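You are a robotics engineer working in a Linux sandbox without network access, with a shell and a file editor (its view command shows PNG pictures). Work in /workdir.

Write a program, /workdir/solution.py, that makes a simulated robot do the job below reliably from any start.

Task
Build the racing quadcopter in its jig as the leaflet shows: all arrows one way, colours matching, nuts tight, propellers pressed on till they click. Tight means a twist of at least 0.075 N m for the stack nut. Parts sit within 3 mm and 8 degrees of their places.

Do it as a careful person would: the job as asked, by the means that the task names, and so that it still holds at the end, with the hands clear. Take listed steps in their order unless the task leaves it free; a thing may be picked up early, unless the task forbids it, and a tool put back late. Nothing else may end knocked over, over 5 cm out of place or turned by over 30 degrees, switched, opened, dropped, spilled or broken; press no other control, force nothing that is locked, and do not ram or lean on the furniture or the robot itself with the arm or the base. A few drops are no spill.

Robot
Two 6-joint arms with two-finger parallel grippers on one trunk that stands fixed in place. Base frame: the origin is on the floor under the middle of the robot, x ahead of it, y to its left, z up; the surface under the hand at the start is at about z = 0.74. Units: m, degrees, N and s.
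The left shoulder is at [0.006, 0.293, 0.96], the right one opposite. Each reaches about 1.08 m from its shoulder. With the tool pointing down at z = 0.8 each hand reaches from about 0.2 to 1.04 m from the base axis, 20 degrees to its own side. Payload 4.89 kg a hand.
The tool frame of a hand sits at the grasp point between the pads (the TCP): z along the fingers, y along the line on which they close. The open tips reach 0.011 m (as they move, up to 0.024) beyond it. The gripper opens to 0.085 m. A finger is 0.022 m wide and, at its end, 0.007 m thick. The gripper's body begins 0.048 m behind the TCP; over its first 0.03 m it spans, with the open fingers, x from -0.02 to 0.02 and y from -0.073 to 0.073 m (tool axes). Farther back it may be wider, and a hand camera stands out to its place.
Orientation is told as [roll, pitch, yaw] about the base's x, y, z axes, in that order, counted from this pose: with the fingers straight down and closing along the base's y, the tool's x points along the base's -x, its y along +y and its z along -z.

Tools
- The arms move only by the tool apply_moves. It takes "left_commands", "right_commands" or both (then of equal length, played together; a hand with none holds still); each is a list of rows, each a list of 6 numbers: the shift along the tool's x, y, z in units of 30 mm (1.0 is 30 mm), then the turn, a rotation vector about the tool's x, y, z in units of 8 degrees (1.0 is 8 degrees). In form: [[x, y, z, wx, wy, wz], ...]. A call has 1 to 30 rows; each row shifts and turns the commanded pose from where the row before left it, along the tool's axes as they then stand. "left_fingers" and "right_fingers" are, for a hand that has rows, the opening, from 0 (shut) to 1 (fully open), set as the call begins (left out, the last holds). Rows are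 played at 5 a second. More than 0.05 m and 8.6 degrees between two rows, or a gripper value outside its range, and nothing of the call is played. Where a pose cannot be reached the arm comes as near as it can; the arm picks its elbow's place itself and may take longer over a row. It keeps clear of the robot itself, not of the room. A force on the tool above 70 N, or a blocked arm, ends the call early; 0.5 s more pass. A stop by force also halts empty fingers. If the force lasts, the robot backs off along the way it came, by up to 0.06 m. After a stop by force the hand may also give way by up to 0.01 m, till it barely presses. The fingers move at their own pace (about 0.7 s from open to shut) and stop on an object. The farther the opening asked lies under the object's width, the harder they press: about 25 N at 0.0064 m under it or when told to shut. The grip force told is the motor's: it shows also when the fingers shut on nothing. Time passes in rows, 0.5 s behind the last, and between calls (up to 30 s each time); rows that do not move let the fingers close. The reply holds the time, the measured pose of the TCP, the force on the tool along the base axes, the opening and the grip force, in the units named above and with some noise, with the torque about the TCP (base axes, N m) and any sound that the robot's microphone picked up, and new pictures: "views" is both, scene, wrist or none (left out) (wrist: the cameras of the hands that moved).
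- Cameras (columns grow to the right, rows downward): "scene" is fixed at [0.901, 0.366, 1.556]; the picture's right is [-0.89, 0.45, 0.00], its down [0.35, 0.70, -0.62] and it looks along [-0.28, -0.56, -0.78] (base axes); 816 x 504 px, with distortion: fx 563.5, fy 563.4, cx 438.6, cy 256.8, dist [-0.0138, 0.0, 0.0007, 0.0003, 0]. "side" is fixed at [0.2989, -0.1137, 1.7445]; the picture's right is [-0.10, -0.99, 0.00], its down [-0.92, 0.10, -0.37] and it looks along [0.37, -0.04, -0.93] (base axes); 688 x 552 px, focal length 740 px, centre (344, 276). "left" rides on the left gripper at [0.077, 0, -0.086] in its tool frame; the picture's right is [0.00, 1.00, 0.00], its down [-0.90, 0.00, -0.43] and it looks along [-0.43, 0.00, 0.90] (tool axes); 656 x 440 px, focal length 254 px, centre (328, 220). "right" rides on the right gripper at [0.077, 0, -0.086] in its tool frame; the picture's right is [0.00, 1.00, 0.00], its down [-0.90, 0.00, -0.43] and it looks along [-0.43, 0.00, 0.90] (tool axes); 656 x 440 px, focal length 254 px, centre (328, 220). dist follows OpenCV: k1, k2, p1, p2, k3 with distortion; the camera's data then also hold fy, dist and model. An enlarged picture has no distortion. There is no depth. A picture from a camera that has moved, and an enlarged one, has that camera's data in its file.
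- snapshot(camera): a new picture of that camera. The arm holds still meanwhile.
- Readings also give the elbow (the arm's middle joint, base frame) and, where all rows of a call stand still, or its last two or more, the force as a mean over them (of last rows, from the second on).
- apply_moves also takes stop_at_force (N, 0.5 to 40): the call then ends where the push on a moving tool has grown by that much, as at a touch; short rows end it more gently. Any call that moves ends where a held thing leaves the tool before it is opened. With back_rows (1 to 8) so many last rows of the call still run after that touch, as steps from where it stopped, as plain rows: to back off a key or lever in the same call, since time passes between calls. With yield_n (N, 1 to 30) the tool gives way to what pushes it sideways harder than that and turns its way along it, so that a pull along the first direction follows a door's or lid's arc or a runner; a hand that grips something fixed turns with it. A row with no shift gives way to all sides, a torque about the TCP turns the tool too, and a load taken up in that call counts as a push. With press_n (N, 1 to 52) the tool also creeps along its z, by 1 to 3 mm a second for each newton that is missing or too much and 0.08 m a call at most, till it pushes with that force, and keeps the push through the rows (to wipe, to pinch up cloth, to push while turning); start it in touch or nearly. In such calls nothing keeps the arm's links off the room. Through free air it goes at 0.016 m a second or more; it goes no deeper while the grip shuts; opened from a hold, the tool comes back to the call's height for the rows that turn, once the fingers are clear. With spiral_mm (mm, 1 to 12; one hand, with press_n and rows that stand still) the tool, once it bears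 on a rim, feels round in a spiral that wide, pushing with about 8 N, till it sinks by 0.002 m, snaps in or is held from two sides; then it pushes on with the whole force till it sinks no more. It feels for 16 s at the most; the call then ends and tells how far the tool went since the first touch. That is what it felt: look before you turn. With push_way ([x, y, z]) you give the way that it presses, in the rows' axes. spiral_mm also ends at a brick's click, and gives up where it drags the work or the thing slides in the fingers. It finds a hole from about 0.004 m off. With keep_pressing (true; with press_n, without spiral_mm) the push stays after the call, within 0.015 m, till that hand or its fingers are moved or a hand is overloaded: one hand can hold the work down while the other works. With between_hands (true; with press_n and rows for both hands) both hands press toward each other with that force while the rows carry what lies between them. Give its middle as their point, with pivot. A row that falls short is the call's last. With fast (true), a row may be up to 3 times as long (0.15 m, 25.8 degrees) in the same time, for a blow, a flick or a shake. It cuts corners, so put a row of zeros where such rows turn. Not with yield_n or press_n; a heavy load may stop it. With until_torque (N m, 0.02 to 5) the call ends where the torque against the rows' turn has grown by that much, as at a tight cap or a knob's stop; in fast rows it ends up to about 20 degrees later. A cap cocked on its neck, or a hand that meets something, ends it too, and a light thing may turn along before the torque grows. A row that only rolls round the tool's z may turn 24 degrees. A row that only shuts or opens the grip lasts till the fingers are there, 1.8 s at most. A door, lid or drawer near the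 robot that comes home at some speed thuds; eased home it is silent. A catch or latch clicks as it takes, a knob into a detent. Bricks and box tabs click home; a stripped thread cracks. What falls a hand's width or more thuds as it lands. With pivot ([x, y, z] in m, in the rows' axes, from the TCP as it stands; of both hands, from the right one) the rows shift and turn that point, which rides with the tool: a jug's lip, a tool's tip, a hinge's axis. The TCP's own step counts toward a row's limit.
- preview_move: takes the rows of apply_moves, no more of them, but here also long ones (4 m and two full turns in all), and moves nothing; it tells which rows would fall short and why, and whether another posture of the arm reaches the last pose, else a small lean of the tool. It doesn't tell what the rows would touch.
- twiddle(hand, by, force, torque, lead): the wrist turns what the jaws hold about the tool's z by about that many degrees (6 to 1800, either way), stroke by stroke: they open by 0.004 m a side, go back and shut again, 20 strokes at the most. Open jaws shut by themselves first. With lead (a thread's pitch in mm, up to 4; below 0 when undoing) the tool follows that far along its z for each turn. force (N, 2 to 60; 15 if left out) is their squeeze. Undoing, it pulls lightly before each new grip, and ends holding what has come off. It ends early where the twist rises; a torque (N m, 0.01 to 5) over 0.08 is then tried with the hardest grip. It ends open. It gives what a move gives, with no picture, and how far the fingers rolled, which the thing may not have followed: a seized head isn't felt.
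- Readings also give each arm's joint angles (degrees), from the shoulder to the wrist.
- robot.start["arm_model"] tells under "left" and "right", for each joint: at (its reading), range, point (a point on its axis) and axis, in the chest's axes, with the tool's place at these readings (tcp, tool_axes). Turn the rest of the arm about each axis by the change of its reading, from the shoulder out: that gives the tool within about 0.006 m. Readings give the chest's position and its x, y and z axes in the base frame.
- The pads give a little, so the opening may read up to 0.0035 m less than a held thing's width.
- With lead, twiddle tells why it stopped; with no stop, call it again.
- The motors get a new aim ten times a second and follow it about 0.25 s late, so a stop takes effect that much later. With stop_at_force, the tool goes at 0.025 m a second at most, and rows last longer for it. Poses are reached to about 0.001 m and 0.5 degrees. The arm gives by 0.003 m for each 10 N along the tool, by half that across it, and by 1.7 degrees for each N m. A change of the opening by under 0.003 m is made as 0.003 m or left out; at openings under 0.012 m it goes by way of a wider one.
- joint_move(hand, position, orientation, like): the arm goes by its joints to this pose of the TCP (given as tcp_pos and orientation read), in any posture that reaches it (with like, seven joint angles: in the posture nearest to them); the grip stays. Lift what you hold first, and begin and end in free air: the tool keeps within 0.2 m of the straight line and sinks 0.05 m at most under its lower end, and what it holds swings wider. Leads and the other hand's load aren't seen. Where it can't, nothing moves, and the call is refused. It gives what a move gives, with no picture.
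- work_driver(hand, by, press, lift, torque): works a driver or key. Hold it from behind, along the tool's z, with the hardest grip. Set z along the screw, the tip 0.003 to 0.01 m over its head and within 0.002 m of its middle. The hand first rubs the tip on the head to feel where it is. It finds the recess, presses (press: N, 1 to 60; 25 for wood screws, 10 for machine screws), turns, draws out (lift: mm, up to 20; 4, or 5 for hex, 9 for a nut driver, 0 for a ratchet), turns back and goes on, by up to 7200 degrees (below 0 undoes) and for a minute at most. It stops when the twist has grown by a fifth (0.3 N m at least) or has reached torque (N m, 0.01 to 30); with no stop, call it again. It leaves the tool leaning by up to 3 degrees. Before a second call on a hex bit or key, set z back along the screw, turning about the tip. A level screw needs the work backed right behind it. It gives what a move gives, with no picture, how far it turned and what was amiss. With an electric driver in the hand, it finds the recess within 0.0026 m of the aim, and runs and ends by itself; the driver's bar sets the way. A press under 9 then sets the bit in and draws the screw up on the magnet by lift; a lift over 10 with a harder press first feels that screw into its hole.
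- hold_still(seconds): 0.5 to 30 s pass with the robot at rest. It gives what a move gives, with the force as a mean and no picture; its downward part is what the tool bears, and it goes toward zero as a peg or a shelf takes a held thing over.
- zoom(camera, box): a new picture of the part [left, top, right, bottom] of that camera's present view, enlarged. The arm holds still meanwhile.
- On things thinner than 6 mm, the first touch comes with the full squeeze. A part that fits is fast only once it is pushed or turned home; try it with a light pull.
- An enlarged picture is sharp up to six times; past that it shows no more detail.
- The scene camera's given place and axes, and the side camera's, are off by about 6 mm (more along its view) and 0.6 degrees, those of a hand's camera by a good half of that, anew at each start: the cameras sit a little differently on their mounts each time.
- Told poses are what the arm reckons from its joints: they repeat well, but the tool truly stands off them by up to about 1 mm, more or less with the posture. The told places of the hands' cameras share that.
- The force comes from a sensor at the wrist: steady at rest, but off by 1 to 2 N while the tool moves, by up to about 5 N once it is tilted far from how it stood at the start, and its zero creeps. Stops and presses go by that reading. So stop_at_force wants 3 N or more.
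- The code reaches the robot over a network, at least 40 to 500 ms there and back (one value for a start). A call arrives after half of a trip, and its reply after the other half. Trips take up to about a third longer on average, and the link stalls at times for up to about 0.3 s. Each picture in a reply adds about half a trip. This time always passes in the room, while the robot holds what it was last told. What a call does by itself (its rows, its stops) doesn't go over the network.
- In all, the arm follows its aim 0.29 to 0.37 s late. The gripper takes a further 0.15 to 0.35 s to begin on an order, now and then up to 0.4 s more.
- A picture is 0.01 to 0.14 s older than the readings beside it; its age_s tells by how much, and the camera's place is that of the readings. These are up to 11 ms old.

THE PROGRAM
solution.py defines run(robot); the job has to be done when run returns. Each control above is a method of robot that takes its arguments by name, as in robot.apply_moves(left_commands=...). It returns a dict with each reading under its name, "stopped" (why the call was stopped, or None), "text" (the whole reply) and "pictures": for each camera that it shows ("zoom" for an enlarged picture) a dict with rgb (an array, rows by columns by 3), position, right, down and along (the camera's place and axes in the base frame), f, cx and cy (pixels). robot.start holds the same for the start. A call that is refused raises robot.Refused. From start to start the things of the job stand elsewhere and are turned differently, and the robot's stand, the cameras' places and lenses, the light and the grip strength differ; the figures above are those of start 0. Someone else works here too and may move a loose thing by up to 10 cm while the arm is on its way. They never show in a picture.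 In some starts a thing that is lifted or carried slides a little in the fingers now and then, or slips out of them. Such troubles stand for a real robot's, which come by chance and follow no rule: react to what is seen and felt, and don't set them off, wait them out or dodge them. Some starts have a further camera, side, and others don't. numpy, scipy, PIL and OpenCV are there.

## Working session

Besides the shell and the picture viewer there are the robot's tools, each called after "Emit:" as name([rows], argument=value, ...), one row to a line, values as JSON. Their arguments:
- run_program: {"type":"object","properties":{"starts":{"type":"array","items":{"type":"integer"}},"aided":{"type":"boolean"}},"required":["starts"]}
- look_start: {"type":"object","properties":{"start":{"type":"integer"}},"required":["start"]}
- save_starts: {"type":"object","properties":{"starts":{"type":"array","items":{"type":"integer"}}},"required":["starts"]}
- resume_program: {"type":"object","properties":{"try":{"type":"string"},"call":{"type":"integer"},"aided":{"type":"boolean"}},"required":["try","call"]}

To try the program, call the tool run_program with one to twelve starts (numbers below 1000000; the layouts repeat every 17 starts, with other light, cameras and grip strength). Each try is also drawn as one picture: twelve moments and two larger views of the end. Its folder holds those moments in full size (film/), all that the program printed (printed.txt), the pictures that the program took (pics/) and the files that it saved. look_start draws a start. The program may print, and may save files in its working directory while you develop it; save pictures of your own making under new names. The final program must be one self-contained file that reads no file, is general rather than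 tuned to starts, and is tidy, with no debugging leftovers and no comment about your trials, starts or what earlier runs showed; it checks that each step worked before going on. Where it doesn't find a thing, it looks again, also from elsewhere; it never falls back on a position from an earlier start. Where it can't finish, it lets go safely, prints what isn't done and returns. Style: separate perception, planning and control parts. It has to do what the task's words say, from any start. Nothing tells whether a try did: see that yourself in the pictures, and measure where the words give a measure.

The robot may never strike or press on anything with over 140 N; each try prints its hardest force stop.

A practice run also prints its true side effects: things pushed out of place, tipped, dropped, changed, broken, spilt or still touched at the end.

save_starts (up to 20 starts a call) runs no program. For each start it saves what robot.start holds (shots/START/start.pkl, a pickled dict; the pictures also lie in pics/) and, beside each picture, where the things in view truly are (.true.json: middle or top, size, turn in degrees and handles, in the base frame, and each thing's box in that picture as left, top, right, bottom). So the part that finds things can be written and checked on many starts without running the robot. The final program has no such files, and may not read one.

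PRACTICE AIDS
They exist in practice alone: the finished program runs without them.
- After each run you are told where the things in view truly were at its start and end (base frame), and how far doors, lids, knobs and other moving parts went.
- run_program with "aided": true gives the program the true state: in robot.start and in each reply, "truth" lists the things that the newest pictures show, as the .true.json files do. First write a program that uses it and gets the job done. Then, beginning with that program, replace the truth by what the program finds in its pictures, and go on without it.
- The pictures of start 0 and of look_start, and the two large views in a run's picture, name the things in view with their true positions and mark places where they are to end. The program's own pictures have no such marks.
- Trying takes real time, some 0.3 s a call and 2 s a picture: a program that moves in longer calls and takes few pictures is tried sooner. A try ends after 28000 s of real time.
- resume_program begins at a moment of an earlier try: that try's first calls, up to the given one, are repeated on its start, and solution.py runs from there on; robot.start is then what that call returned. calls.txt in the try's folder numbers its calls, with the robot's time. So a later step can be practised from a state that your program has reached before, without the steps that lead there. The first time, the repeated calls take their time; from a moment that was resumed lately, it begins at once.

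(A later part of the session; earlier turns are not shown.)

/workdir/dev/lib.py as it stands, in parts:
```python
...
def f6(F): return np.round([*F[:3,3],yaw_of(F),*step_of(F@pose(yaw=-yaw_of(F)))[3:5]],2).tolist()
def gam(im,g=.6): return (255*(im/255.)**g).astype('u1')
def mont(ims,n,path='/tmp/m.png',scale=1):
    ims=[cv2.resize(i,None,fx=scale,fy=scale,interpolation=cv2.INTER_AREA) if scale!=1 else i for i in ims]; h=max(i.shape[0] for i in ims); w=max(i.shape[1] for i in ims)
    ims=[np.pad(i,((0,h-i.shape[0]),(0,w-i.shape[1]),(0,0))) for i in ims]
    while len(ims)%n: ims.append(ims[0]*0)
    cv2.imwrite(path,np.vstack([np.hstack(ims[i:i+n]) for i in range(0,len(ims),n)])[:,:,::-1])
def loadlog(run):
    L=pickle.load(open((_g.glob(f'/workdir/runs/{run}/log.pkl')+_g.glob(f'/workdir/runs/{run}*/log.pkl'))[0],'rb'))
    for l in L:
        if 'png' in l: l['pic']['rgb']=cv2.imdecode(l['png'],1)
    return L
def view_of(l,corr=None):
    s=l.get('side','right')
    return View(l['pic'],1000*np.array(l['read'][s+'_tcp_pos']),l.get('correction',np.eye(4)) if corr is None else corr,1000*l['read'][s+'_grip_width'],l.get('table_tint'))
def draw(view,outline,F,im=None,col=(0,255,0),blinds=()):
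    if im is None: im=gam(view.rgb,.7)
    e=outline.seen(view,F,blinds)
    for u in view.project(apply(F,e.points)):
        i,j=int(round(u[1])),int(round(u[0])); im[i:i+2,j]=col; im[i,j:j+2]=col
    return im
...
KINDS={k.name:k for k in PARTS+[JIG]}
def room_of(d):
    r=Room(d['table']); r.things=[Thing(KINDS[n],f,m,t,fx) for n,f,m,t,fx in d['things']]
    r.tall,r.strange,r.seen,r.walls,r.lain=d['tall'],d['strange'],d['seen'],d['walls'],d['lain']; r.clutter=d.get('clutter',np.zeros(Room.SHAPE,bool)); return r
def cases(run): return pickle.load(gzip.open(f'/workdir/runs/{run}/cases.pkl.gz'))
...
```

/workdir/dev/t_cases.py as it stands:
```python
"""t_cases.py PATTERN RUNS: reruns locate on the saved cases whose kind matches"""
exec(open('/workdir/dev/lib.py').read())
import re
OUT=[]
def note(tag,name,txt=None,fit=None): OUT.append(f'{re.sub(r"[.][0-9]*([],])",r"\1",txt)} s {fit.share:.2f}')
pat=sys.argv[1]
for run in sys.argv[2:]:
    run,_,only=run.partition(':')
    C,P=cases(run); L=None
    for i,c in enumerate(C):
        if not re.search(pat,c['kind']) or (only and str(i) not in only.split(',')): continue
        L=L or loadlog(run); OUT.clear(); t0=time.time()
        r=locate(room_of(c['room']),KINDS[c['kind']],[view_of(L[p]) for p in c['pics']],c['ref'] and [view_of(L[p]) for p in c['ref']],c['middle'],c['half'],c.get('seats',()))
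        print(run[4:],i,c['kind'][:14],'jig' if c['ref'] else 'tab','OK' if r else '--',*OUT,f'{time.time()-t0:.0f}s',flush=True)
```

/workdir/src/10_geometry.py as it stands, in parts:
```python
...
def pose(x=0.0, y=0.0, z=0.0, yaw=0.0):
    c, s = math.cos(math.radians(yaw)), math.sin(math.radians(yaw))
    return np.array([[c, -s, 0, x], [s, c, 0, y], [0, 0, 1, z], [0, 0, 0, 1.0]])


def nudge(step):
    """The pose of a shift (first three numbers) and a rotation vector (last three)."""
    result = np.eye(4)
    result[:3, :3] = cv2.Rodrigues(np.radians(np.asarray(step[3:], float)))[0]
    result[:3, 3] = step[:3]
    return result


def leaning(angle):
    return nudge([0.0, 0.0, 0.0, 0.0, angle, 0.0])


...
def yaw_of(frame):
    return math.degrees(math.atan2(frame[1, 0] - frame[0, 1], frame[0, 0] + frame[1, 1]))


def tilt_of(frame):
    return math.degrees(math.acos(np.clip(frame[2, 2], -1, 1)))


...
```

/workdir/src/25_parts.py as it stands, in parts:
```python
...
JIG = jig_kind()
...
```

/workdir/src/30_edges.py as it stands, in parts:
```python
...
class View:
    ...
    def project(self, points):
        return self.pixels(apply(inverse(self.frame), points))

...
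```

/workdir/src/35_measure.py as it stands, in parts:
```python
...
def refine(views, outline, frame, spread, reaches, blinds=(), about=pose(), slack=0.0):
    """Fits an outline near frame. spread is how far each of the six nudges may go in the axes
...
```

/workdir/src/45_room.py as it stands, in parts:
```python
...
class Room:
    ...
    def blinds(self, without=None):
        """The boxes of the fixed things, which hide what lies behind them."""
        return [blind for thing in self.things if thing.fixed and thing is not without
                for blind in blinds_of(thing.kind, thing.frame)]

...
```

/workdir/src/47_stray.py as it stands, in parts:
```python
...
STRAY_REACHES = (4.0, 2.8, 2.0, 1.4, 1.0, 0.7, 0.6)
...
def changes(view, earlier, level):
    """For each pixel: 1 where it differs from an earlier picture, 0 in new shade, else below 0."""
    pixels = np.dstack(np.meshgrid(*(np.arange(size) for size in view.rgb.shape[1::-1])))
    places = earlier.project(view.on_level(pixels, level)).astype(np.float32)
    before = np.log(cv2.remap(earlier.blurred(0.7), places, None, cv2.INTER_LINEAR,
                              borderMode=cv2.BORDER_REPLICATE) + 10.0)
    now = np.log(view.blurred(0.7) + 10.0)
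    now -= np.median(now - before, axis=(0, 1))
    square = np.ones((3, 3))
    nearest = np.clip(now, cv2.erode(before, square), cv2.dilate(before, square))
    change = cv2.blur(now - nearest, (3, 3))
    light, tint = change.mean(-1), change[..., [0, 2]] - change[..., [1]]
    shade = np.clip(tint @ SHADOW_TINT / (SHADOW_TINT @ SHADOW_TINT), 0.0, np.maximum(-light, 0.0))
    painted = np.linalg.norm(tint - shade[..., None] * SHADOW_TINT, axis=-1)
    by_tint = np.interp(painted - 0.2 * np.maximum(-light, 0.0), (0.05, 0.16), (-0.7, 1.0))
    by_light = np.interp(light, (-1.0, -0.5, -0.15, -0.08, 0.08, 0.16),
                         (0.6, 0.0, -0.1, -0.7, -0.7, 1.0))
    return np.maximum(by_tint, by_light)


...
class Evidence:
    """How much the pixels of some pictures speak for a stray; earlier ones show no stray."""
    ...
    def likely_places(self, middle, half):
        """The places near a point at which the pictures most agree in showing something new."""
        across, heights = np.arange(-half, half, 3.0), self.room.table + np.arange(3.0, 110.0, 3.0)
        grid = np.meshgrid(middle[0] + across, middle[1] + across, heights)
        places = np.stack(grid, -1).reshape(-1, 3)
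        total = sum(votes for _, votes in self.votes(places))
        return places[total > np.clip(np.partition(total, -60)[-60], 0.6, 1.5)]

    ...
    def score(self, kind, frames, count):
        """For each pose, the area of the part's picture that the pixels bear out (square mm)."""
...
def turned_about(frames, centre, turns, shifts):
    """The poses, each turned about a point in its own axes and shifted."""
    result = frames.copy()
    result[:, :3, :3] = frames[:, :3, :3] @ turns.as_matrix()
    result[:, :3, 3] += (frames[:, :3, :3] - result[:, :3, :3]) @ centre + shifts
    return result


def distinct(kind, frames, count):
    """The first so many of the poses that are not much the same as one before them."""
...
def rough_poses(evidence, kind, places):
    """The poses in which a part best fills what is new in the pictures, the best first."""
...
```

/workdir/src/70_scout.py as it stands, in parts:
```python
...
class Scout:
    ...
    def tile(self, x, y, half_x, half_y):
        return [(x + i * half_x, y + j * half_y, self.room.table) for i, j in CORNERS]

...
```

```bash
cd /workdir; export OMP_NUM_THREADS=1 OPENBLAS_NUM_THREADS=1; cat > /tmp/a.py <<'E'
exec(open('/workdir/dev/lib.py').read())
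run='031_start78'; C,P=cases(run); L=loadlog(run); c=C[4]
room=room_of(c['room']); kind=KINDS[c['kind']]
V=[view_of(L[p]) for p in c['pics']]; E=[view_of(L[p]) for p in c['ref']]
ev=Evidence(room,V,E)
pl=ev.likely_places(c['middle'],c['half']); print(len(pl),pl.mean(0),pl.std(0))
fr=rough_poses(ev,kind,pl)
for f in fr: print(f6(f),tilt_of(f),ev.score(kind,f[None],600))
ims=[]
for k,(v,votes,roof) in enumerate(ev.layers):
    u=v.project(np.array([718,-191,792.])).astype(int); h=110
    sl=np.s_[max(0,u[1]-h):u[1]+h,max(0,u[0]-h):u[0]+h]
    vo=np.dstack([np.clip(votes,0,1)*255,np.clip(-votes,0,1)*120,np.clip(roof-760,0,60)*3]).astype('u1')
    ims+= [cv2.resize(x[sl],None,fx=2,fy=2) for x in (gam(v.rgb,.7),vo,draw(v,kind.all_round,fr[0]))]
mont(ims,3)
E
python3 /tmp/a.py; grep -n "ESC\b" -A22 src/25_parts.py | head -80
```

```text
1164 [ 717.37 -197.71  788.25] [12.71 10.71 13.29]
[719.15, -197.73, 777.87, -85.38, 87.2, -146.14] 170.18082751847598 [812.53]
[710.96, -196.2, 784.27, -132.57, 82.05, -127.96] 152.00895123927063 [792.11]
[715.05, -191.97, 797.49, -50.22, 128.95, -33.23] 133.16591648707805 [756.74]
[718.12, -195.29, 793.8, 65.66, 117.49, -77.08] 140.51786831843333 [750.38]
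[714.87, -200.48, 774.77, 25.08, -168.68, -12.09] 169.1117795785512 [728.94]
```

View /tmp/m.png

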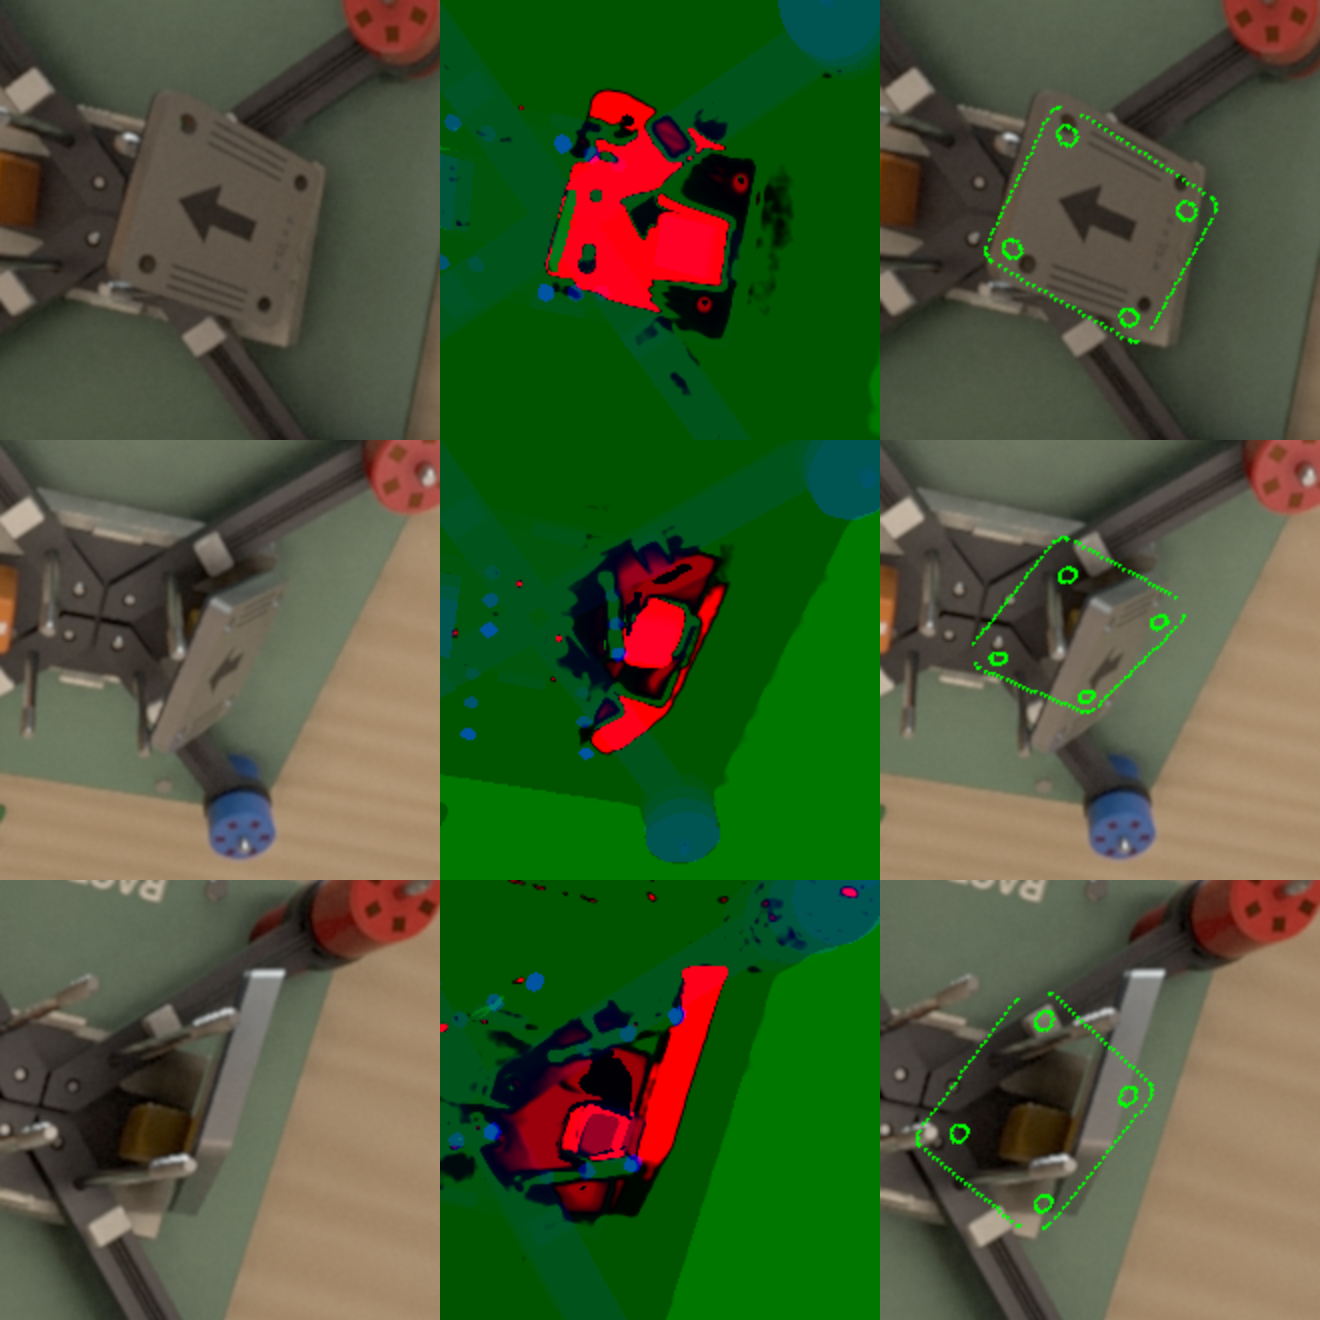

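```bash
cd /workdir; export OMP_NUM_THREADS=1 OPENBLAS_NUM_THREADS=1; cat src/40_search.py | sed -n 1,110p; grep -n "SPEED\|speed" src/25_parts.py | head
```

```text
# ======================================================================================
# Perception: colours, and searching a picture for the parts
# ======================================================================================

SHADOW_TINT = np.array([0.1, -0.3])         # how far a shadow shifts the table's tint
LEAST_MERIT, SURE_MERIT = 0.55, 0.78
GREY_TINT = np.array([-0.14, 0.23])         # the tint of grey, against the table's


def tint_of(colours):
    """Red and blue against green, which hardly changes with the brightness."""
    logs = np.log(np.asarray(colours, np.float32) + 6.0)
    return logs[..., [0, 2]] - logs[..., [1]]


def commonest_tint(views):
    tints = np.concatenate([tint_of(view.blurred(1.4)[::4, ::4]).reshape(-1, 2) for view in views])
    tint = np.median(tints, axis=0)
    for width in (0.2, 0.1, 0.07, 0.07):
        tint = tints[np.linalg.norm(tints - tint, axis=1) < width].mean(0)
    return tint


def bare_table(view):
    """Which pixels show the bare table."""
    colours = view.blurred(1.4)
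    tint = tint_of(colours) - view.table_tint
    shade = np.clip(tint @ SHADOW_TINT / (SHADOW_TINT @ SHADOW_TINT), 0.0, 1.0)
    like = np.linalg.norm(tint - shade[..., None] * SHADOW_TINT, axis=-1) < 0.11
    light = np.log(colours.mean(-1) + 6.0)
    weight = like.astype(np.float32) + 1e-4
    usual = cv2.blur(light * weight, (61, 61)) / cv2.blur(weight, (61, 61))
    return like & (light - usual < 0.25) & (light - usual > -0.7)


def edge_field(view, sigma):
    """For each pixel the edge there, as a vector at twice the angle of the edge's normal."""
    colours = view.blurred(sigma)
    layers = np.dstack([np.log(colours.mean(-1) + 25.0), 0.6 * tint_of(colours + 10.0)])
    dy, dx = np.gradient(layers * sigma, axis=(0, 1))
    field = np.dstack([(dx * dx - dy * dy).sum(-1), 2 * (dx * dy).sum(-1)])
    field /= (dx * dx + dy * dy).sum(-1, keepdims=True) + 0.04 ** 2
    return cv2.GaussianBlur(field, (0, 0), sigma)


def paint_of(view, kind, frame):
    """The tint of a thing's core, against grey."""
    core, radius = kind.core, girth(kind.core)
    points = apply(frame, 0.85 * radius * spiral(66)[6:] + [core.x, 0.0, core.top])
    tints = tint_of(view.sample(view.project(points)))
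    return np.median(tints, axis=0) - view.table_tint - GREY_TINT


def paint_error(tint, colour):
    """How far a tint lies from a paint, which a highlight may have paled."""
    full = np.array(PAINTS[colour])
    return float(np.linalg.norm(tint - full * np.clip(tint @ full / (full @ full), 0.15, 1.0)))


def blobs(view, ground, level):
    """The largest circles that fit into what is not ground: their centres on a level, and radii."""
    height, width = ground.shape
    corners = view.on_level([(0, 0), (width, 0), (0, height), (width, height)], level)[:, :2]
    low = np.maximum(corners.min(0), view.frame[:2, 3] - 600.0)
    high = np.minimum(corners.max(0), view.frame[:2, 3] + 600.0)
    xs, ys = np.meshgrid(*(np.arange(a, b, 0.8) for a, b in zip(low, high)))
    points = np.dstack([xs, ys, np.full_like(xs, level)])
    covered = cv2.remap((~ground).astype(np.uint8), view.project(points).astype(np.float32), None,
                        cv2.INTER_NEAREST)
    count, holes, sizes, _ = cv2.connectedComponentsWithStats(1 - covered)
    covered[(sizes[:, cv2.CC_STAT_AREA] < 400)[holes]] = 1
    room = cv2.GaussianBlur(cv2.distanceTransform(covered, cv2.DIST_L2, 5) * 0.8, (0, 0), 1.0)
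    peaks = (room >= cv2.dilate(room, np.ones((9, 9)))) & (room > 3.5)
    circles = []
    for radius, point in sorted(zip(room[peaks], points[peaks]), key=lambda peak: -peak[0]):
        if all(np.linalg.norm(point - other) > 0.5 * size for other, size in circles):
            circles.append((point, float(radius)))
    return circles


def likely_frames(view, field, kind, middle, level):
    """The poses on a level, with the core near middle, at which the outline best meets edges."""
    core, radius = kind.core, girth(kind.core)
    edges = kind.outline.edges
    chosen = np.flatnonzero(edges.side != NEAR)
    chosen = chosen[np.linspace(0, len(chosen) - 1, min(len(chosen), 90)).astype(int)]
    points, tangents = edges.points[chosen] - [core.x, 0, 0], edges.tangents[chosen]
    stride = max(1.5, radius / 40.0)
    count = math.ceil(math.radians(kind.symmetry) * np.hypot(*points.T[:2]).max() / (2 * stride))
    yaws = np.linspace(0.0, kind.symmetry, max(count, 1), endpoint=False)
    steps = stride * np.arange(-2 - radius // 12, 3 + radius // 12)
    shifts = np.array([(x, y, 0.0) for x in steps for y in steps])
    centre = np.array([middle[0], middle[1], level])
    pixel_shifts = view.project(centre + shifts) - view.project(centre)
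    scores = []
    for yaw in yaws:
        frame = inverse(view.frame) @ pose(*centre, yaw)
        pixels, normals = image_edges(view, Edges(points, tangents, None, None), frame)
        wanted = np.stack([normals[:, 0] ** 2 - normals[:, 1] ** 2, 2 * normals.prod(1)], 1)
        seen = cv2.remap(field, (pixels + pixel_shifts[:, None]).astype(np.float32), None,
                         cv2.INTER_LINEAR)
        scores.append((seen * wanted).sum(-1).mean(-1))
    scores = np.array(scores)
    best = scores.max(1)
    peaks = np.flatnonzero((best >= np.roll(best, 1)) & (best >= np.roll(best, -1))
                           & (best > max(0.2, 0.7 * best.max())))
    return [pose(*(centre + shifts[scores[index].argmax()]), yaws[index]) @ pose(-core.x)
            for index in sorted(peaks, key=lambda index: -best[index])[:4]]


219:def speed_controller_kind():
225:    return Kind("speed controller", "grey", Outline(pieces), [board(0, 8)], symmetry=360,
300:SPEED_CONTROLLER = speed_controller_kind()
306:BOARDS = (SPEED_CONTROLLER, FLIGHT_CONTROLLER, TOP_PLATE)
307:PARTS = [BOTTOM_PLATE, *MOTOR_ARM.values(), SPEED_CONTROLLER, SLEEVE, FLIGHT_CONTROLLER, TOP_PLATE,
```

```bash
cd /workdir; export OMP_NUM_THREADS=1 OPENBLAS_NUM_THREADS=1; cat > /tmp/a.py <<'E'
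exec(open('/workdir/dev/lib.py').read())
run='031_start78'; C,P=cases(run); L=loadlog(run)
for ci in (4,5,13):
  c=C[ci]
  room=room_of(c['room']); kind=KINDS[c['kind']]
  V=[view_of(L[p]) for p in c['pics']]; E=[view_of(L[p]) for p in c['ref']]
  ev=Evidence(room,V,E); evidence=ev
  places=ev.likely_places(c['middle'],c['half'])
  chance,count=np.random.default_rng(0),30000
  turns = Rotation.from_quat(chance.normal(size=(count, 4)))
  frames = turned_about(np.tile(pose(*-kind.centre), (count, 1, 1)), kind.centre, turns, chance.choice(places, count))
  scores = evidence.score(kind, frames, 50)
  frames = distinct(kind, frames[np.argsort(-scores)[:3000]], 300)
  t0=time.time(); R=[]
  for i,s in enumerate(frames):
    fit=refine(V,kind.all_round,s,np.array([3,3,3,8,8,8]),STRAY_REACHES,room.blinds(),pose(*kind.centre),.7)
    R.append((fit.support,i,fit))
  R.sort(key=lambda e:-e[0]); print(len(frames),time.time()-t0)
  for s,i,f in R[:6]: print(s,i,round(f.share,2),f6(f.frame),round(tilt_of(f.frame)),ev.score(kind,f.frame[None],600))
E
python3 /tmp/a.py
```

```text
300 35.85671782493591
-97 64 0.5 [721.03, -198.2, 790.62, -104.33, 116.01, -4.02] 116 [440.71]
-110 274 0.5 [722.01, -189.24, 778.59, -96.21, 125.49, -14.73] 126 [-364.88]
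-120 145 0.48 [719.58, -190.22, 794.68, -127.04, 97.18, -55.23] 112 [534.31]
-137 30 0.44 [722.58, -193.81, 786.09, -119.17, 108.17, -62.06] 125 [390.91]
-139 263 0.45 [718.32, -191.54, 783.42, -83.55, 125.47, 15.48] 126 [301.84]
-146 180 0.43 [714.95, -186.66, 784.39, -48.58, 115.89, -43.32] 124 [335.94]
300 38.0045907497406
-77 12 0.53 [715.83, -184.52, 791.06, -97.53, 121.01, -17.69] 122 [575.66]
-96 211 0.51 [714.18, -188.25, 780.8, -119.11, 128.66, -37.57] 134 [298.74]
-107 285 0.49 [723.02, -203.43, 792.73, -35.99, 109.92, -63.93] 127 [180.19]
-129 44 0.49 [715.85, -190.24, 783.8, 21.81, 137.64, 3.48] 138 [504.91]
-145 5 0.48 [716.74, -192.64, 797.95, -96.45, 130.13, -32.52] 134 [546.98]
-150 223 0.47 [720.65, -194.11, 791.75, -72.61, 122.74, 0.25] 123 [604.01]
300 36.265469789505005
-59 71 0.54 [721.66, -191.34, 786.94, -162.68, 121.97, 0.74] 122 [114.94]
-70 37 0.51 [714.36, -194.17, 787.63, 105.65, 114.87, -37.08] 121 [143.05]
-97 160 0.5 [720.46, -195.98, 800.03, 98.03, 115.67, -35.52] 121 [542.55]
-100 164 0.5 [717.59, -188.48, 795.46, -19.97, 110.39, -46.21] 120 [577.48]
-113 192 0.5 [715.77, -184.67, 787.99, -92.77, 120.45, -17.54] 122 [579.39]
-114 18 0.5 [719.63, -187.92, 790.79, 156.69, 120.4, -43.61] 128 [609.56]
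```

```bash
cd /workdir; export OMP_NUM_THREADS=1 OPENBLAS_NUM_THREADS=1; sed -n 150,232p src/25_parts.py; cat src/20_outline.py | sed -n 30,94p; cat > /tmp/a.py <<'E'
exec(open('/workdir/dev/lib.py').read())
run='031_start78'; C,P=cases(run); L=loadlog(run); c=C[4]
room=room_of(c['room']); kind=KINDS[c['kind']]
V=[view_of(L[p]) for p in c['pics']]; E=[view_of(L[p]) for p in c['ref']]
ev=Evidence(room,V,E)
jig=[t for t in room.things if t.kind is JIG][0]
print(f6(jig.frame))
R=[]
rng=np.random.default_rng(0)
for k in range(150):
    s=pose(718,-191,792,yaw_of(jig.frame)+rng.normal(0,5))@leaning(rng.choice([-1,1])*rng.uniform(50,80))@pose(*rng.normal(0,3,3),rng.normal(0,10))@pose(*-kind.centre)
    fit=refine(V,kind.all_round,s,np.array([3,3,3,8,8,8]),STRAY_REACHES,room.blinds(),pose(*kind.centre),.7); R.append(fit)
R.sort(key=lambda f:-f.support)
for f in R[:5]: print(f.support,round(f.share,2),f6(f.frame),round(tilt_of(f.frame)),ev.score(kind,f.frame[None],600))
ims=[]
for v in V:
    u=v.project(np.array([718,-191,792.])).astype(int); h=110
    sl=np.s_[max(0,u[1]-h):u[1]+h,max(0,u[0]-h):u[0]+h]
    ims+= [cv2.resize(draw(v,kind.all_round,R[0].frame,blinds=room.blinds())[sl],None,fx=2,fy=2)]
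mont(ims,3)
E
python3 /tmp/a.py
```

```text
def patch(x, y, a, b, z, shade, gap=2.0):
    return moved(rectangle(-a, a, b, z, shade, gap=gap), pose(x, y))


def board_rim(foot, top):
    return joined([moved(chain([(27, -23), (27, 23)], foot, top), pose(yaw=turn))
                   for turn in (0, 90, 180, 270)])


def jig_kind():
    pieces = [arrow(61.1, 80.9, 97.5, 4.9, 13.3, 9.0, LIGHTER)]
    for turn in (0, 180):
        pieces += [moved(line((*a, JIG_BED), (*b, JIG_BED), LIGHTER), pose(yaw=turn))
                   for a, b in (((11, -31.1), (56.2, -31.1)), ((56.2, -31.1), (56.2, -11)),
                                ((56.2, 11), (56.2, 31.1)), ((56.2, 31.1), (11, 31.1)))]
    solids = [block(-99.5, 99.5, 99.5, 0, 9), block(-56.2, 56.2, 31.1, 9, JIG_BED)]
    for a, b in CORNERS:
        pieces += [circle(78.1 * a, 78.1 * b, 24.1, 11.8, side=FAR, count=30),
                   circle(78.1 * a, 78.1 * b, 9.0, 11.8, side=NEAR, count=30)]
        solids.append(drum(78.1 * a, 78.1 * b, 12, 9, 24.1))
    solids += [Solid(54.3 * sign, 0, 1.8, 8.5, 0, JIG_BED, 27) for sign in (1, -1)]
    solids += [Solid(0, 29.3 * sign, 8.5, 1.8, 0, JIG_BED, 27) for sign in (1, -1)]
    return Kind("jig", "pale green", Outline(pieces), solids, symmetry=360)


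def bottom_plate_kind():
    rim = [[(-25, -27), (25, -27)], [(27, -25), (27, -15)], [(28, -13.8), (40, -12.8)]]
    pieces = [moved(chain(corners, 0.0, 2.6), pose(yaw=turn))
              for corners in rim for turn in (0, 180)]
    pieces += [moved(chain([(27, 15), (27, 25)], 0.0, 2.6), pose(yaw=turn)) for turn in (0, 180)]
    pieces += [chain([(-28, 13.8), (-51, 12)], 0.0, 2.6), chain([(-52, 11), (-52, -11)], 0.0, 2.6),
               arrow(32.0, 39.8, 46.5, 2.0, 5.4, 25.2, LIGHTER, gap=1.0),
               rectangle(30.2, 47.4, 10.2, 25.0, side=FAR, trim=2.0),
               rectangle(-47.9, -32.9, 7.8, 11.1, side=FAR, trim=2.0)]
    pieces += [circle(x, y, SCREW_TOP, 1.52, count=16) for x, y in SCREWS]
    rods = [(x, y, *rod) for x, y in SCREWS for rod in ((2.25, 8.0, 40.0), (2.43, 40.5, 51.0))]
    solids = [block(-27, 27, 27, 0, 2.6), block(-52, 52, 13, 0, 2.6),
              block(29.5, 48, 10.6, 2.6, 25.2), block(48, 55, 6.5, 8, 21),
              block(-48, -32.5, 8, 2.6, 11.2),
              *(drum(x, y, 2.2, 2.6, SCREW_TOP) for x, y in SCREWS)]
    return Kind("bottom plate", "grey", Outline(pieces, rods), solids, symmetry=360,
                grip=Grip(39.0, 21.0, 9.0, (0, 180)),
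                holds=pinches(39.0, 16.0, 21.0, (0, 180)) + pinches(0.0, 1.3, 54.0, (0, 180))
                + pinches(0.0, 1.3, 54.0, (90, -90), (-20.0, 20.0)))


def motor_face():
    mark = patch(9.3, 0, 1.96, 1.96, MOTOR_TOP, EITHER, gap=1.0)
    marks = [moved(mark, pose(MOTOR_AT, 0, 0, turn)) for turn in range(0, 360, 60)]
    return joined([*marks, circle(MOTOR_AT, 0, MOTOR_TOP, 13.1, side=FAR, count=48)])


def motor_arm_kind(colour):
    foot = circle(MOTOR_AT, 0, 0.0, 14.8, side=NEAR, count=48)
    pieces = [circle(12.7, 0, 4.7, 2.5), circle(28.3, 0, 4.7, 2.5), motor_face(),
              chain([(92, 7.5), (9.3, 7.5), (1.8, 0), (9.3, -7.5), (92, -7.5)], 0.0, 4.7),
              rectangle(41.2, 49.0, 6.3, 8.1, LIGHTER, gap=1.2),
              picked(foot, foot.points[:, 0] > 99)]
    solids = [block(4, 100, 7.5, 0, 4.7), block(41, 49, 6.3, 4.7, 8.1),
              drum(MOTOR_AT, 0, 14.8, 0, MOTOR_TOP), drum(MOTOR_AT, 0, 2, MOTOR_TOP, SHAFT_TOP)]
    return Kind(f"{colour} motor arm", colour, Outline(pieces), solids, symmetry=360,
                grip=Grip(MOTOR_AT, 28.0, 8.5, ANY_TURN),
                holds=pinches(MOTOR_AT, 15.0, 28.0, ANY_TURN)
                + pinches(70.0, 2.3, 15.0, (0, 180), (-9, 9)) + flat_pinches(4.7, (64.0, 80.0)),
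                underside=bores([(12.7, 0), (28.3, 0)], 2.5))


def speed_controller_kind():
    pieces = [circle(x, y, 8.0, 2.72, DARKER) for x, y in SCREWS]
    pieces += [arrow(-9.0, 5.35, 17.0, 3.4, 9.4, 8.0, DARKER),
               rectangle(-27.1, 27.1, 27.1, 8.0, side=FAR, trim=4.0)]
    pieces += [patch(0, y, 13.05, 0.55, 8.0, DARKER, gap=4.0)
               for y in (-24.05, -18.05, 18.05, 24.05)]
    return Kind("speed controller", "grey", Outline(pieces), [board(0, 8)], symmetry=360,
                grip=Grip(0.0, 54.0, 1.0, SQUARE_TURNS),
                holds=pinches(0.0, 4.0, 54.0, SQUARE_TURNS, ALONG_EDGE),
                underside=bores(SCREWS, 2.72))


def flight_controller_kind():
    pieces = [circle(x, y, 2.0, 2.77) for x, y in SCREWS]

def polygon(corners, z, shade=EITHER, side=ABOVE, gap=2.0):
    return joined([line((*a, z), (*b, z), shade, side, gap)
                   for a, b in zip(corners, [*corners[1:], corners[0]])])


def rectangle(x0, x1, half_width, z, shade=EITHER, side=ABOVE, gap=2.0, trim=0.0):
    y = half_width
    ends = [((x0 + trim, -y), (x1 - trim, -y)), ((x1, trim - y), (x1, y - trim)),
            ((x1 - trim, y), (x0 + trim, y)), ((x0, y - trim), (x0, trim - y))]
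    return joined([line((*a, z), (*b, z), shade, side, gap) for a, b in ends])


def arrow(tail, neck, tip, shaft, head, z, shade, gap=1.5):
    return polygon([(tail, -shaft), (neck, -shaft), (neck, -head), (tip, 0), (neck, head),
                    (neck, shaft), (tail, shaft)], z, shade, gap=gap)


def circle(x, y, z, radius, shade=EITHER, side=ABOVE, count=20):
    turn = (np.arange(count) + 0.5) * 2 * np.pi / count
    c, s, zero = np.cos(turn), np.sin(turn), np.zeros(count)
    return edges_of(np.stack([x + radius * c, y + radius * s, z + zero], 1),
                    np.stack([-s, c, zero], 1), shade, side)


def moved(edges, frame):
    return edges._replace(points=apply(frame, edges.points),
                          tangents=edges.tangents @ frame[:3, :3].T)


def chain(corners, foot, top, gap=2.0):
    """The edges of an upright wall: its foot where it faces the camera, else its top."""
    return joined([line((*a, z), (*b, z), side=side, gap=gap)
                   for a, b in zip(corners, corners[1:]) for z, side in ((foot, NEAR), (top, FAR))])


def picked(edges, which):
    return Edges(*(column[which] for column in edges))


class Outline:
    """Fixed edges, and upright rods (x, y, radius, foot, top) whose edges move with the view.

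    With a shape, the edges that the thing itself hides are left out."""

    def __init__(self, pieces, rods=(), shape=None):
        self.edges, self.rods, self.shape = joined(pieces), list(rods), shape

    def seen(self, view, frame, blinds=()):
        """The edges that the view shows of a thing at frame."""
        eye = apply(inverse(frame), view.frame[:3, 3])
        pieces = [self.edges]
        for x, y, radius, foot, top in self.rods:
            dy, dx = radius * unit(np.array([eye[0] - x, y - eye[1]]))
            pieces.append(line((x + dx, y + dy, foot), (x + dx, y + dy, top), side=ALWAYS, gap=1.0))
            pieces.append(line((x - dx, y - dy, top), (x - dx, y - dy, foot), side=ALWAYS, gap=1.0))
        edges = joined(pieces)
        to_eye = unit(eye - edges.points)
        facing = (to_eye * np.cross(edges.tangents, [0.0, 0.0, 1.0])).sum(1) * np.sign(to_eye[:, 2])
        keep = np.where(np.abs(edges.side) == ABOVE, to_eye[:, 2] * edges.side > 0.4,
                        (edges.side == ALWAYS) | (facing * edges.side > 0.05))
        if self.shape:
            rays = edges.points + np.geomspace(1.0, 60.0, 14)[:, None, None] * to_eye
            keep &= self.shape(rays).min(0) > -0.3
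        return picked(edges, keep & view.shows(apply(frame, edges.points), blinds))
[714.84, -231.67, 740.27, -102.83, 0.0, 0.0]
315 0.78 [716.7, -193.89, 789.52, -112.42, -52.71, 14.32] 55 [481.89]
315 0.78 [716.9, -194.45, 789.6, -111.76, -53.42, 12.75] 55 [523.05]
312 0.77 [716.68, -193.85, 789.45, -112.41, -52.7, 14.31] 55 [482.09]
310 0.77 [716.63, -193.88, 789.53, -112.43, -52.71, 14.32] 55 [485.13]
307 0.77 [716.94, -194.4, 789.54, -111.82, -53.42, 12.75] 55 [511.45]
```

View /tmp/m.png

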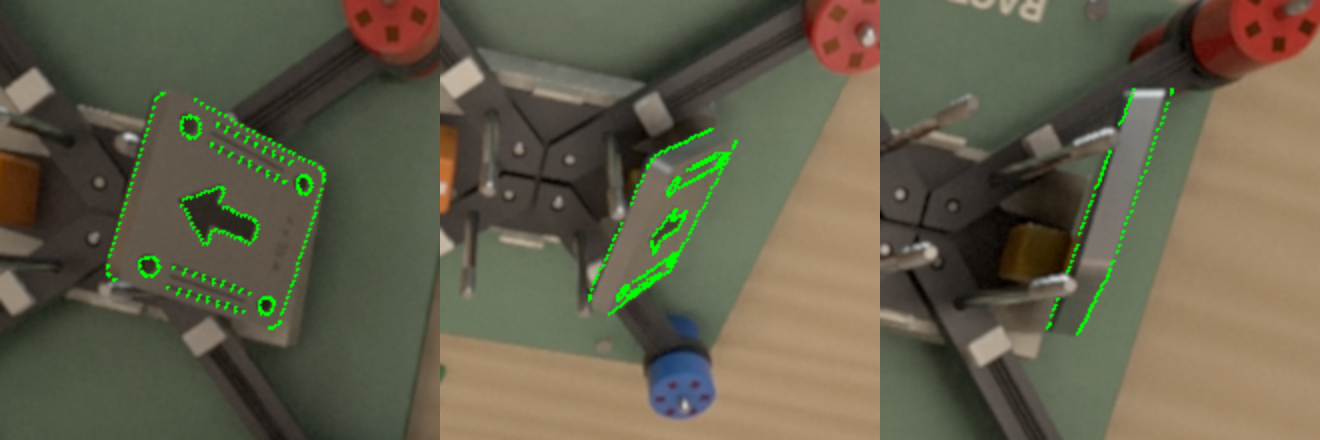

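```bash
cd /workdir; export OMP_NUM_THREADS=1 OPENBLAS_NUM_THREADS=1; cat > /tmp/a.py <<'E'
exec(open('/workdir/dev/lib.py').read())
import inspect
src=open('/workdir/src/47_stray.py').read()
run='031_start78'; C,P=cases(run); L=loadlog(run)
T=pose(716.7,-193.89,789.52)@nudge([0,0,0,-52.71,14.32,0])@pose(yaw=-112.42)
for dark,k in (('0.6, 0.0',.2),('-0.1, -0.1',.2),('-0.1, -0.1',.4),('-0.4, -0.3',.3)):
  exec(src.replace('(0.6, 0.0, -0.1, -0.7','('+dark+', -0.1, -0.7').replace('painted - 0.2 *',f'painted - {k} *'))
  for ci in (4,5,13):
    c=C[ci]
    room=room_of(c['room']); kind=KINDS[c['kind']]
    V=[view_of(L[p]) for p in c['pics']]; E=[view_of(L[p]) for p in c['ref']]
    ev=Evidence(room,V,E)
    places=ev.likely_places(c['middle'],c['half'])
    fr=rough_poses(ev,kind,places)
    print(dark,k,ci,int(ev.score(kind,T[None],600)[0]),[(int(ev.score(kind,f[None],600)[0]),int(np.degrees(np.arccos(abs(f[:3,2]@T[:3,2]))))) for f in fr])
E
python3 /tmp/a.py
```

```text
0.6, 0.0 0.2 4 481 [(812, 47), (792, 37), (756, 7), (750, 19), (728, 64)]
0.6, 0.0 0.2 5 517 [(785, 39), (785, 62), (778, 32), (766, 48), (762, 30)]
0.6, 0.0 0.2 13 442 [(793, 33), (785, 34), (775, 6), (771, 46), (747, 43)]
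-0.1, -0.1 0.2 4 418 [(686, 5), (607, 7), (585, 15), (577, 12), (573, 16)]
-0.1, -0.1 0.2 5 450 [(669, 2), (658, 4), (624, 23), (615, 10), (570, 6)]
-0.1, -0.1 0.2 13 379 [(659, 1), (651, 6), (616, 11), (587, 9), (574, 12)]
-0.1, -0.1 0.4 4 385 [(678, 6), (631, 5), (572, 6), (510, 20), (496, 16)]
-0.1, -0.1 0.4 5 419 [(622, 3), (591, 11), (547, 22), (533, 9), (531, 11)]
-0.1, -0.1 0.4 13 356 [(701, 3), (675, 5), (659, 9), (567, 8), (541, 23)]
-0.4, -0.3 0.3 4 338 [(604, 3), (567, 9), (545, 7), (507, 14), (505, 13)]
-0.4, -0.3 0.3 5 367 [(587, 1), (562, 1), (561, 5), (516, 17), (481, 17)]
-0.4, -0.3 0.3 13 306 [(604, 5), (536, 9), (473, 12), (468, 1), (457, 23)]
```

```bash
cd /workdir; export OMP_NUM_THREADS=1 OPENBLAS_NUM_THREADS=1; python3 - <<'E'
exec(open('/workdir/dev/lib.py').read())
import glob
ok=[]
for f in sorted(glob.glob('/workdir/runs/*/cases.pkl.gz')):
    r=f.split('/')[3]
    try: C,P=cases(r)
    except Exception: continue
    n=sum(bool(c['ref']) for c in C)
    if n: print(r,n,end='; '); ok.append(r)
open('/tmp/okruns','w').write(' '.join(ok))
E
```

```text
025_start21 11; 025_start22 9; 025_start23 8; 027_start52 1; 028_start49 1; 029_start69 1; 029_start71 10; 029_start72 1; 030_start60 17; 030_start73 5; 030_start74 16; 030_start75 16; 031_start76 22; 031_start77 14; 031_start78 5; 031_start79 24; 
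```

```bash
cd /workdir; export OMP_NUM_THREADS=1 OPENBLAS_NUM_THREADS=1; R="027_start52 028_start49 029_start71 030_start60 030_start73 030_start74 030_start75 031_start76 031_start77 031_start78 031_start79"; (DARK=0.6 nohup python3 dev/t_cases.py . $R > /tmp/d1.txt 2>&1 &) ; (DARK=-0.1 nohup python3 dev/t_cases.py . $R > /tmp/d2.txt 2>&1 &); cat src/60_hand.py src/15_robot.py
```

```text
# ======================================================================================
# Control: moving a hand and taking its pictures
# ======================================================================================

class Trouble(Exception):
    """The job cannot go on."""


class Slip(Exception):
    """A part has left the fingers."""


DROOP = 7.0         # how far a part is allowed to turn between the pads on its way
ARM_GIVE = 0.3      # along the fingers, for each newton
STILL = np.zeros(6)

# A part in the fingers, its pose in the hand's axes, and its width between the pads.
Load = namedtuple("Load", "thing frame width")


class Link:
    """The robot and its latest readings."""

    def __init__(self, robot):
        self.robot = robot
        self.readings = dict(robot.start)

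    def call(self, name, **arguments):
        try:
            reply = getattr(self.robot, name)(**arguments)
        except self.robot.Refused as refusal:
            raise Trouble(f"{name} was refused: {refusal}") from refusal
        self.readings.update(reply)
        return reply


class Hand:
    """One hand. Its pose has z up along the fingers and its camera on the side of -x."""

    def __init__(self, link, side, room):
        self.link, self.side, self.room = link, side, room
        self.arm = Arm(link.readings["arm_model"][side], link.readings["chest position"])
        self.aim = self.pose
        self.load = None
        self.correction = np.eye(4)
        self.table_tint = None

    def reading(self, name):
        return self.link.readings[f"{self.side}_{name}"]

    @property
    def pose(self):
        result = pose(*(1000.0 * np.asarray(self.reading("tcp_pos"))))
        result[:3, :3] = Rotation.from_euler("xyz", self.reading("orientation"), True).as_matrix()
        return result

    @property
    def width(self):
        return 1000.0 * self.reading("grip_width")

    def play(self, steps, opening=None, **options):
        """Plays steps, given in the hand's axes, as one call."""
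        options[f"{self.side}_commands"] = [(step * ROW_UNITS).tolist() for step in steps]
        if opening is not None:
            options[f"{self.side}_fingers"] = float(np.clip(opening / FULL_OPENING, 0.0, 1.0))
        reply = self.link.call("apply_moves", **options)
        for step in steps:
            self.aim = self.aim @ nudge(step)
        error = step_of(inverse(self.aim) @ self.pose)
        astray = reply["stopped"] or np.abs(error).max() > 1.5
        self.aim = self.aim @ nudge(error if astray else error / 2)
        self.check_load(reply)
        return reply

    def check_load(self, reply):
        if self.load and (self.width < 0.5 * self.load.width
                          or "left the tool" in (reply["stopped"] or "")):
            thing, frame, width = self.load
            thing.frame, self.load = self.pose @ frame, None
            self.set_fingers(width + RELEASE_GAP)
            self.move(raised(self.aim, 60.0))
            raise Slip(thing)

    def move(self, *goals, opening=None, stride=40.0, **options):
        """Goes through the goals in straight lines. Returns why it was stopped, or None."""
        steps, last = [], self.aim
        for goal in goals:
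            for point in self.arm.path(last, goal, stride):
                steps.append(step_of(inverse(last) @ point))
                last = point
        for first in range(0, len(steps), MOST_ROWS):
            reply = self.play(steps[first:first + MOST_ROWS], opening, **options)
            opening = None
            if reply["stopped"]:
                return reply["stopped"]
        return None

    def travel(self, goal, opening=None):
        """Rises, crosses over whatever is in the way, and sinks to the goal."""
        points = hand_skin(round(max(self.width, opening or 0.0)))
        if self.load:
            held = self.load.thing.kind.surface.points[:700]
            points = np.concatenate([points, *(apply(leaning(angle) @ self.load.frame, held)
                                               for angle in (-DROOP, DROOP))])
        way = route(self.room, self.arm, self.aim, goal, points)
        if way[0][2, 3] > self.aim[2, 3] + 3.0:
            self.move(way[0], stride=20.0)
        stopped = self.move(*way[1:], opening=opening)
        if not stopped and way[-1][2, 3] > goal[2, 3] + 0.5:
            stopped = self.move(goal, stride=20.0)
        if stopped:
            raise Trouble(f"the {self.side} arm was stopped on its way: {stopped}")

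    def settle(self, goal, point):
        """Comes down to the goal until a point, in the hand's axes, is right over its place."""
        for attempt in range(4):
            self.move(*([raised(goal, 4.0)] if attempt else []), goal, stride=10.0)
            if np.hypot(*(apply(self.pose, point) - apply(goal, point))[:2]) < 0.45:
                return

    def ease_to(self, goal, force):
        """Goes slowly to the goal unless that much force stops it. Tells whether it was stopped."""
        return bool(self.move(goal, stride=4.0, stop_at_force=force))

    def press(self, force):
        """Pushes down with that force and eases off again. Tells whether something clicked."""
        reply = self.play([STILL] * 8, press_n=force)
        for _ in range(4):
            push = self.reading("contact_force")[2]
            if push > 2.0:
                self.play([step_of(pose(z=ARM_GIVE * push)), STILL, STILL, STILL])
        self.aim = self.pose
        return "snap" in reply["text"]

    def set_fingers(self, opening):
        self.play([STILL] * 4, opening)

    def look(self, points=None):
        """A picture, enlarged as far as still shows all the points."""
        width, height = PICTURE_SIZE
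        box = [0.0, 0.0, float(width), float(height)]
        if points is not None:
            seen = apply(inverse(self.pose @ CAMERA @ self.correction), points)
            pixels = FOCAL_LENGTH * seen[:, :2] / np.maximum(seen[:, 2:], 10.0) + PICTURE_SIZE / 2
            low, high = np.clip([pixels.min(0), pixels.max(0)], 0, PICTURE_SIZE)
            half = PICTURE_SIZE / 2 * np.clip(((high - low) / PICTURE_SIZE).max(), 1 / 6, 1)
            middle = np.clip((low + high) / 2, half, PICTURE_SIZE - half)
            box = [float(edge) for edge in (*(middle - half), *(middle + half))]
        if box[2] - box[0] > 0.95 * width:
            picture = self.link.call("snapshot", camera=self.side)["pictures"][self.side]
        else:
            picture = self.link.call("zoom", camera=self.side, box=box)["pictures"]["zoom"]
        return View(picture, self.pose[:3, 3], self.correction, self.width, self.table_tint)
# ======================================================================================
# The robot's shape
# ======================================================================================

FULL_OPENING = 85.0
MOST_ROWS = 30
ROW_UNITS = np.array([-1 / 30, 1 / 30, -1 / 30, -1 / 8, 1 / 8, -1 / 8])
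PICTURE_SIZE = np.array([656, 440])
FOCAL_LENGTH = 253.8
CAMERA = np.array([[0.0, 0.9026, 0.4305, -76.75], [1.0, 0.0, 0.0, 0.0],
                   [0.0, 0.4305, -0.9026, 86.4], [0.0, 0.0, 0.0, 1.0]])


def tip_depth(opening):
    """How far the finger tips reach beyond the grasp point."""
    return math.sqrt(57.15 ** 2 - (opening / 2 - 5.0) ** 2) - 32.4


def box(x0, x1, y0, y1, z0, z1):
    low, high = np.array([x0, y0, z0], float), np.array([x1, y1, z1], float)
    return (low + high) / 2, np.abs(high - low) / 2


def placed_boxes(frame, boxes):
    return [(frame @ pose(*middle), half) for middle, half in boxes]


def finger_boxes(opening, grow=0.0):
    """Boxes round the fingers and their links, in the hand's axes."""
    inner, tip = opening / 2, -tip_depth(opening)
    boxes = []
    for sign in (1, -1):
        boxes += [box(-11, 11, sign * inner, sign * (inner + 6.6), tip, tip + 38),
                  box(-8, 8, sign * (inner + 6), sign * (inner + 13), tip + 6, tip + 38),
                  box(-14, 14, sign * inner, sign * (inner + 32), tip + 39, tip + 62),
                  box(-20, 20, sign * min(inner, 8), sign * max(inner + 32, 66), tip + 62, 100)]
    return [(middle, half + grow) for middle, half in boxes]


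def skin(boxes, gap):
    """Points on the faces of boxes, at most gap apart."""
    points = []
    for middle, half in boxes:
        steps = [np.linspace(-1, 1, math.ceil(2 * size / gap) + 1) for size in half]
        grid = np.stack(np.meshgrid(*steps), -1).reshape(-1, 3)
        points.append(middle + half * grid[np.abs(grid).max(1) == 1])
    return np.concatenate(points)


@lru_cache(maxsize=None)
def hand_skin(opening):
    """Points all over a hand and its camera, in the hand's axes."""
    fingers = finger_boxes(opening)
    body = [box(-38, 56, -43, 43, 76, 160), box(-104, -38, -17, 17, 78, 140)]
    return np.concatenate([skin(fingers[0::4] + fingers[1::4], 4.5), skin(fingers[2::4], 7.0),
                           skin(fingers[3::4] + body, 17.0)])


class Arm:
    """What an arm can reach, from the robot's own arm model."""

    ROLL_RANGE = 165.0
    OVERHANG = 50.0             # of the forearm, beyond the first wrist joint
    GIRTH = 48.0 * unit(skin([box(-1, 1, -1, 1, -1, 1)], 1.0))

    def __init__(self, model, chest):
        points = 1000.0 * (np.array(model["point"]) + chest)
        across = np.array(model["axis"][1])
        tcp = 1000.0 * (np.array(model["tcp"]) + chest)

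        def in_plane(vector):
            return float(np.linalg.norm(vector - (vector @ across) * across))

        self.base = points[0]
        self.offset = float((points[6] - points[0]) @ across)
        self.upper, self.fore = in_plane(points[3] - points[1]), in_plane(points[4] - points[3])
        self.wrist = in_plane(points[6] - points[5]) / math.sqrt(2.0)
        self.tool = self.wrist + float(np.linalg.norm(tcp - points[6]))

    def heading(self, frame):
        """The way that the arm's plane points while the hand is at frame."""
        x, y, _ = frame[:3, 3] + self.tool * frame[:3, 2] - self.base
        aside = math.asin(np.clip(self.offset / math.hypot(x, y), -1, 1))
        return math.degrees(math.atan2(y, x) - aside)

    def roll(self, frame):
        return wrap(yaw_of(frame) - self.heading(frame))

    def wrist_joints(self, frame):
        """The arm's plane, and in its axes the two joints between the hand and the forearm."""
        plane = pose(*self.base, self.heading(frame))
        hand = inverse(plane) @ frame
        outer = hand[:3, 3] + self.tool * hand[:3, 2]
        return plane, outer, outer - self.wrist * unit(np.cross([0.0, 1.0, 0.0], hand[:3, 2]))

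    def spare(self, frame):
        """How much farther the arm could stretch at this pose; below zero it is out of reach."""
        stretch = math.hypot(*self.wrist_joints(frame)[2][::2])
        return min(self.upper + self.fore - 6.0 - stretch, stretch - 135.0)

    def links(self, frame):
        """Points round the wrist and the forearm while the hand is at frame."""
        plane, outer, inner = self.wrist_joints(frame)
        stretch = math.hypot(inner[0], inner[2])
        bend = (self.upper ** 2 + stretch ** 2 - self.fore ** 2) / (2 * self.upper * stretch)
        rise = math.atan2(inner[2], inner[0]) + math.acos(np.clip(bend, -1, 1))
        elbow = self.upper * np.array([math.cos(rise), 0.0, math.sin(rise)])
        heel = inner * [1, 0, 1]
        joints = [apply(inverse(plane) @ frame, [0, 0, 160.0]), outer,
                  inner + 20.0 * unit(inner - outer), heel + self.OVERHANG * unit(heel - elbow),
                  elbow]
        spine = np.concatenate([np.linspace(a, b, 5) for a, b in zip(joints, joints[1:])])
        return apply(plane, (spine[:, None] + self.GIRTH).reshape(-1, 3))

    def reaches(self, frame, spare=0.0):
        return self.spare(frame) > spare and abs(self.roll(frame)) < self.ROLL_RANGE

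    def path(self, start, goal, stride):
        """Poses from start to goal, with the wrist rolling the way that its joint allows."""
        def parts(frame):
            lean = frame @ pose(yaw=-yaw_of(frame))
            return np.append(step_of(lean), self.heading(frame) + self.roll(frame))

        a, b = parts(start), parts(goal)
        turn = np.linalg.norm(b[3:6] - a[3:6]) + abs(b[6] - a[6])
        count = max(1, math.ceil(np.linalg.norm(b[:3] - a[:3]) / stride), math.ceil(turn / 8.0))
        between = [a + (b - a) * (index + 1) / count for index in range(count)]
        return [nudge(values[:6]) @ pose(yaw=values[6]) for values in between]
```

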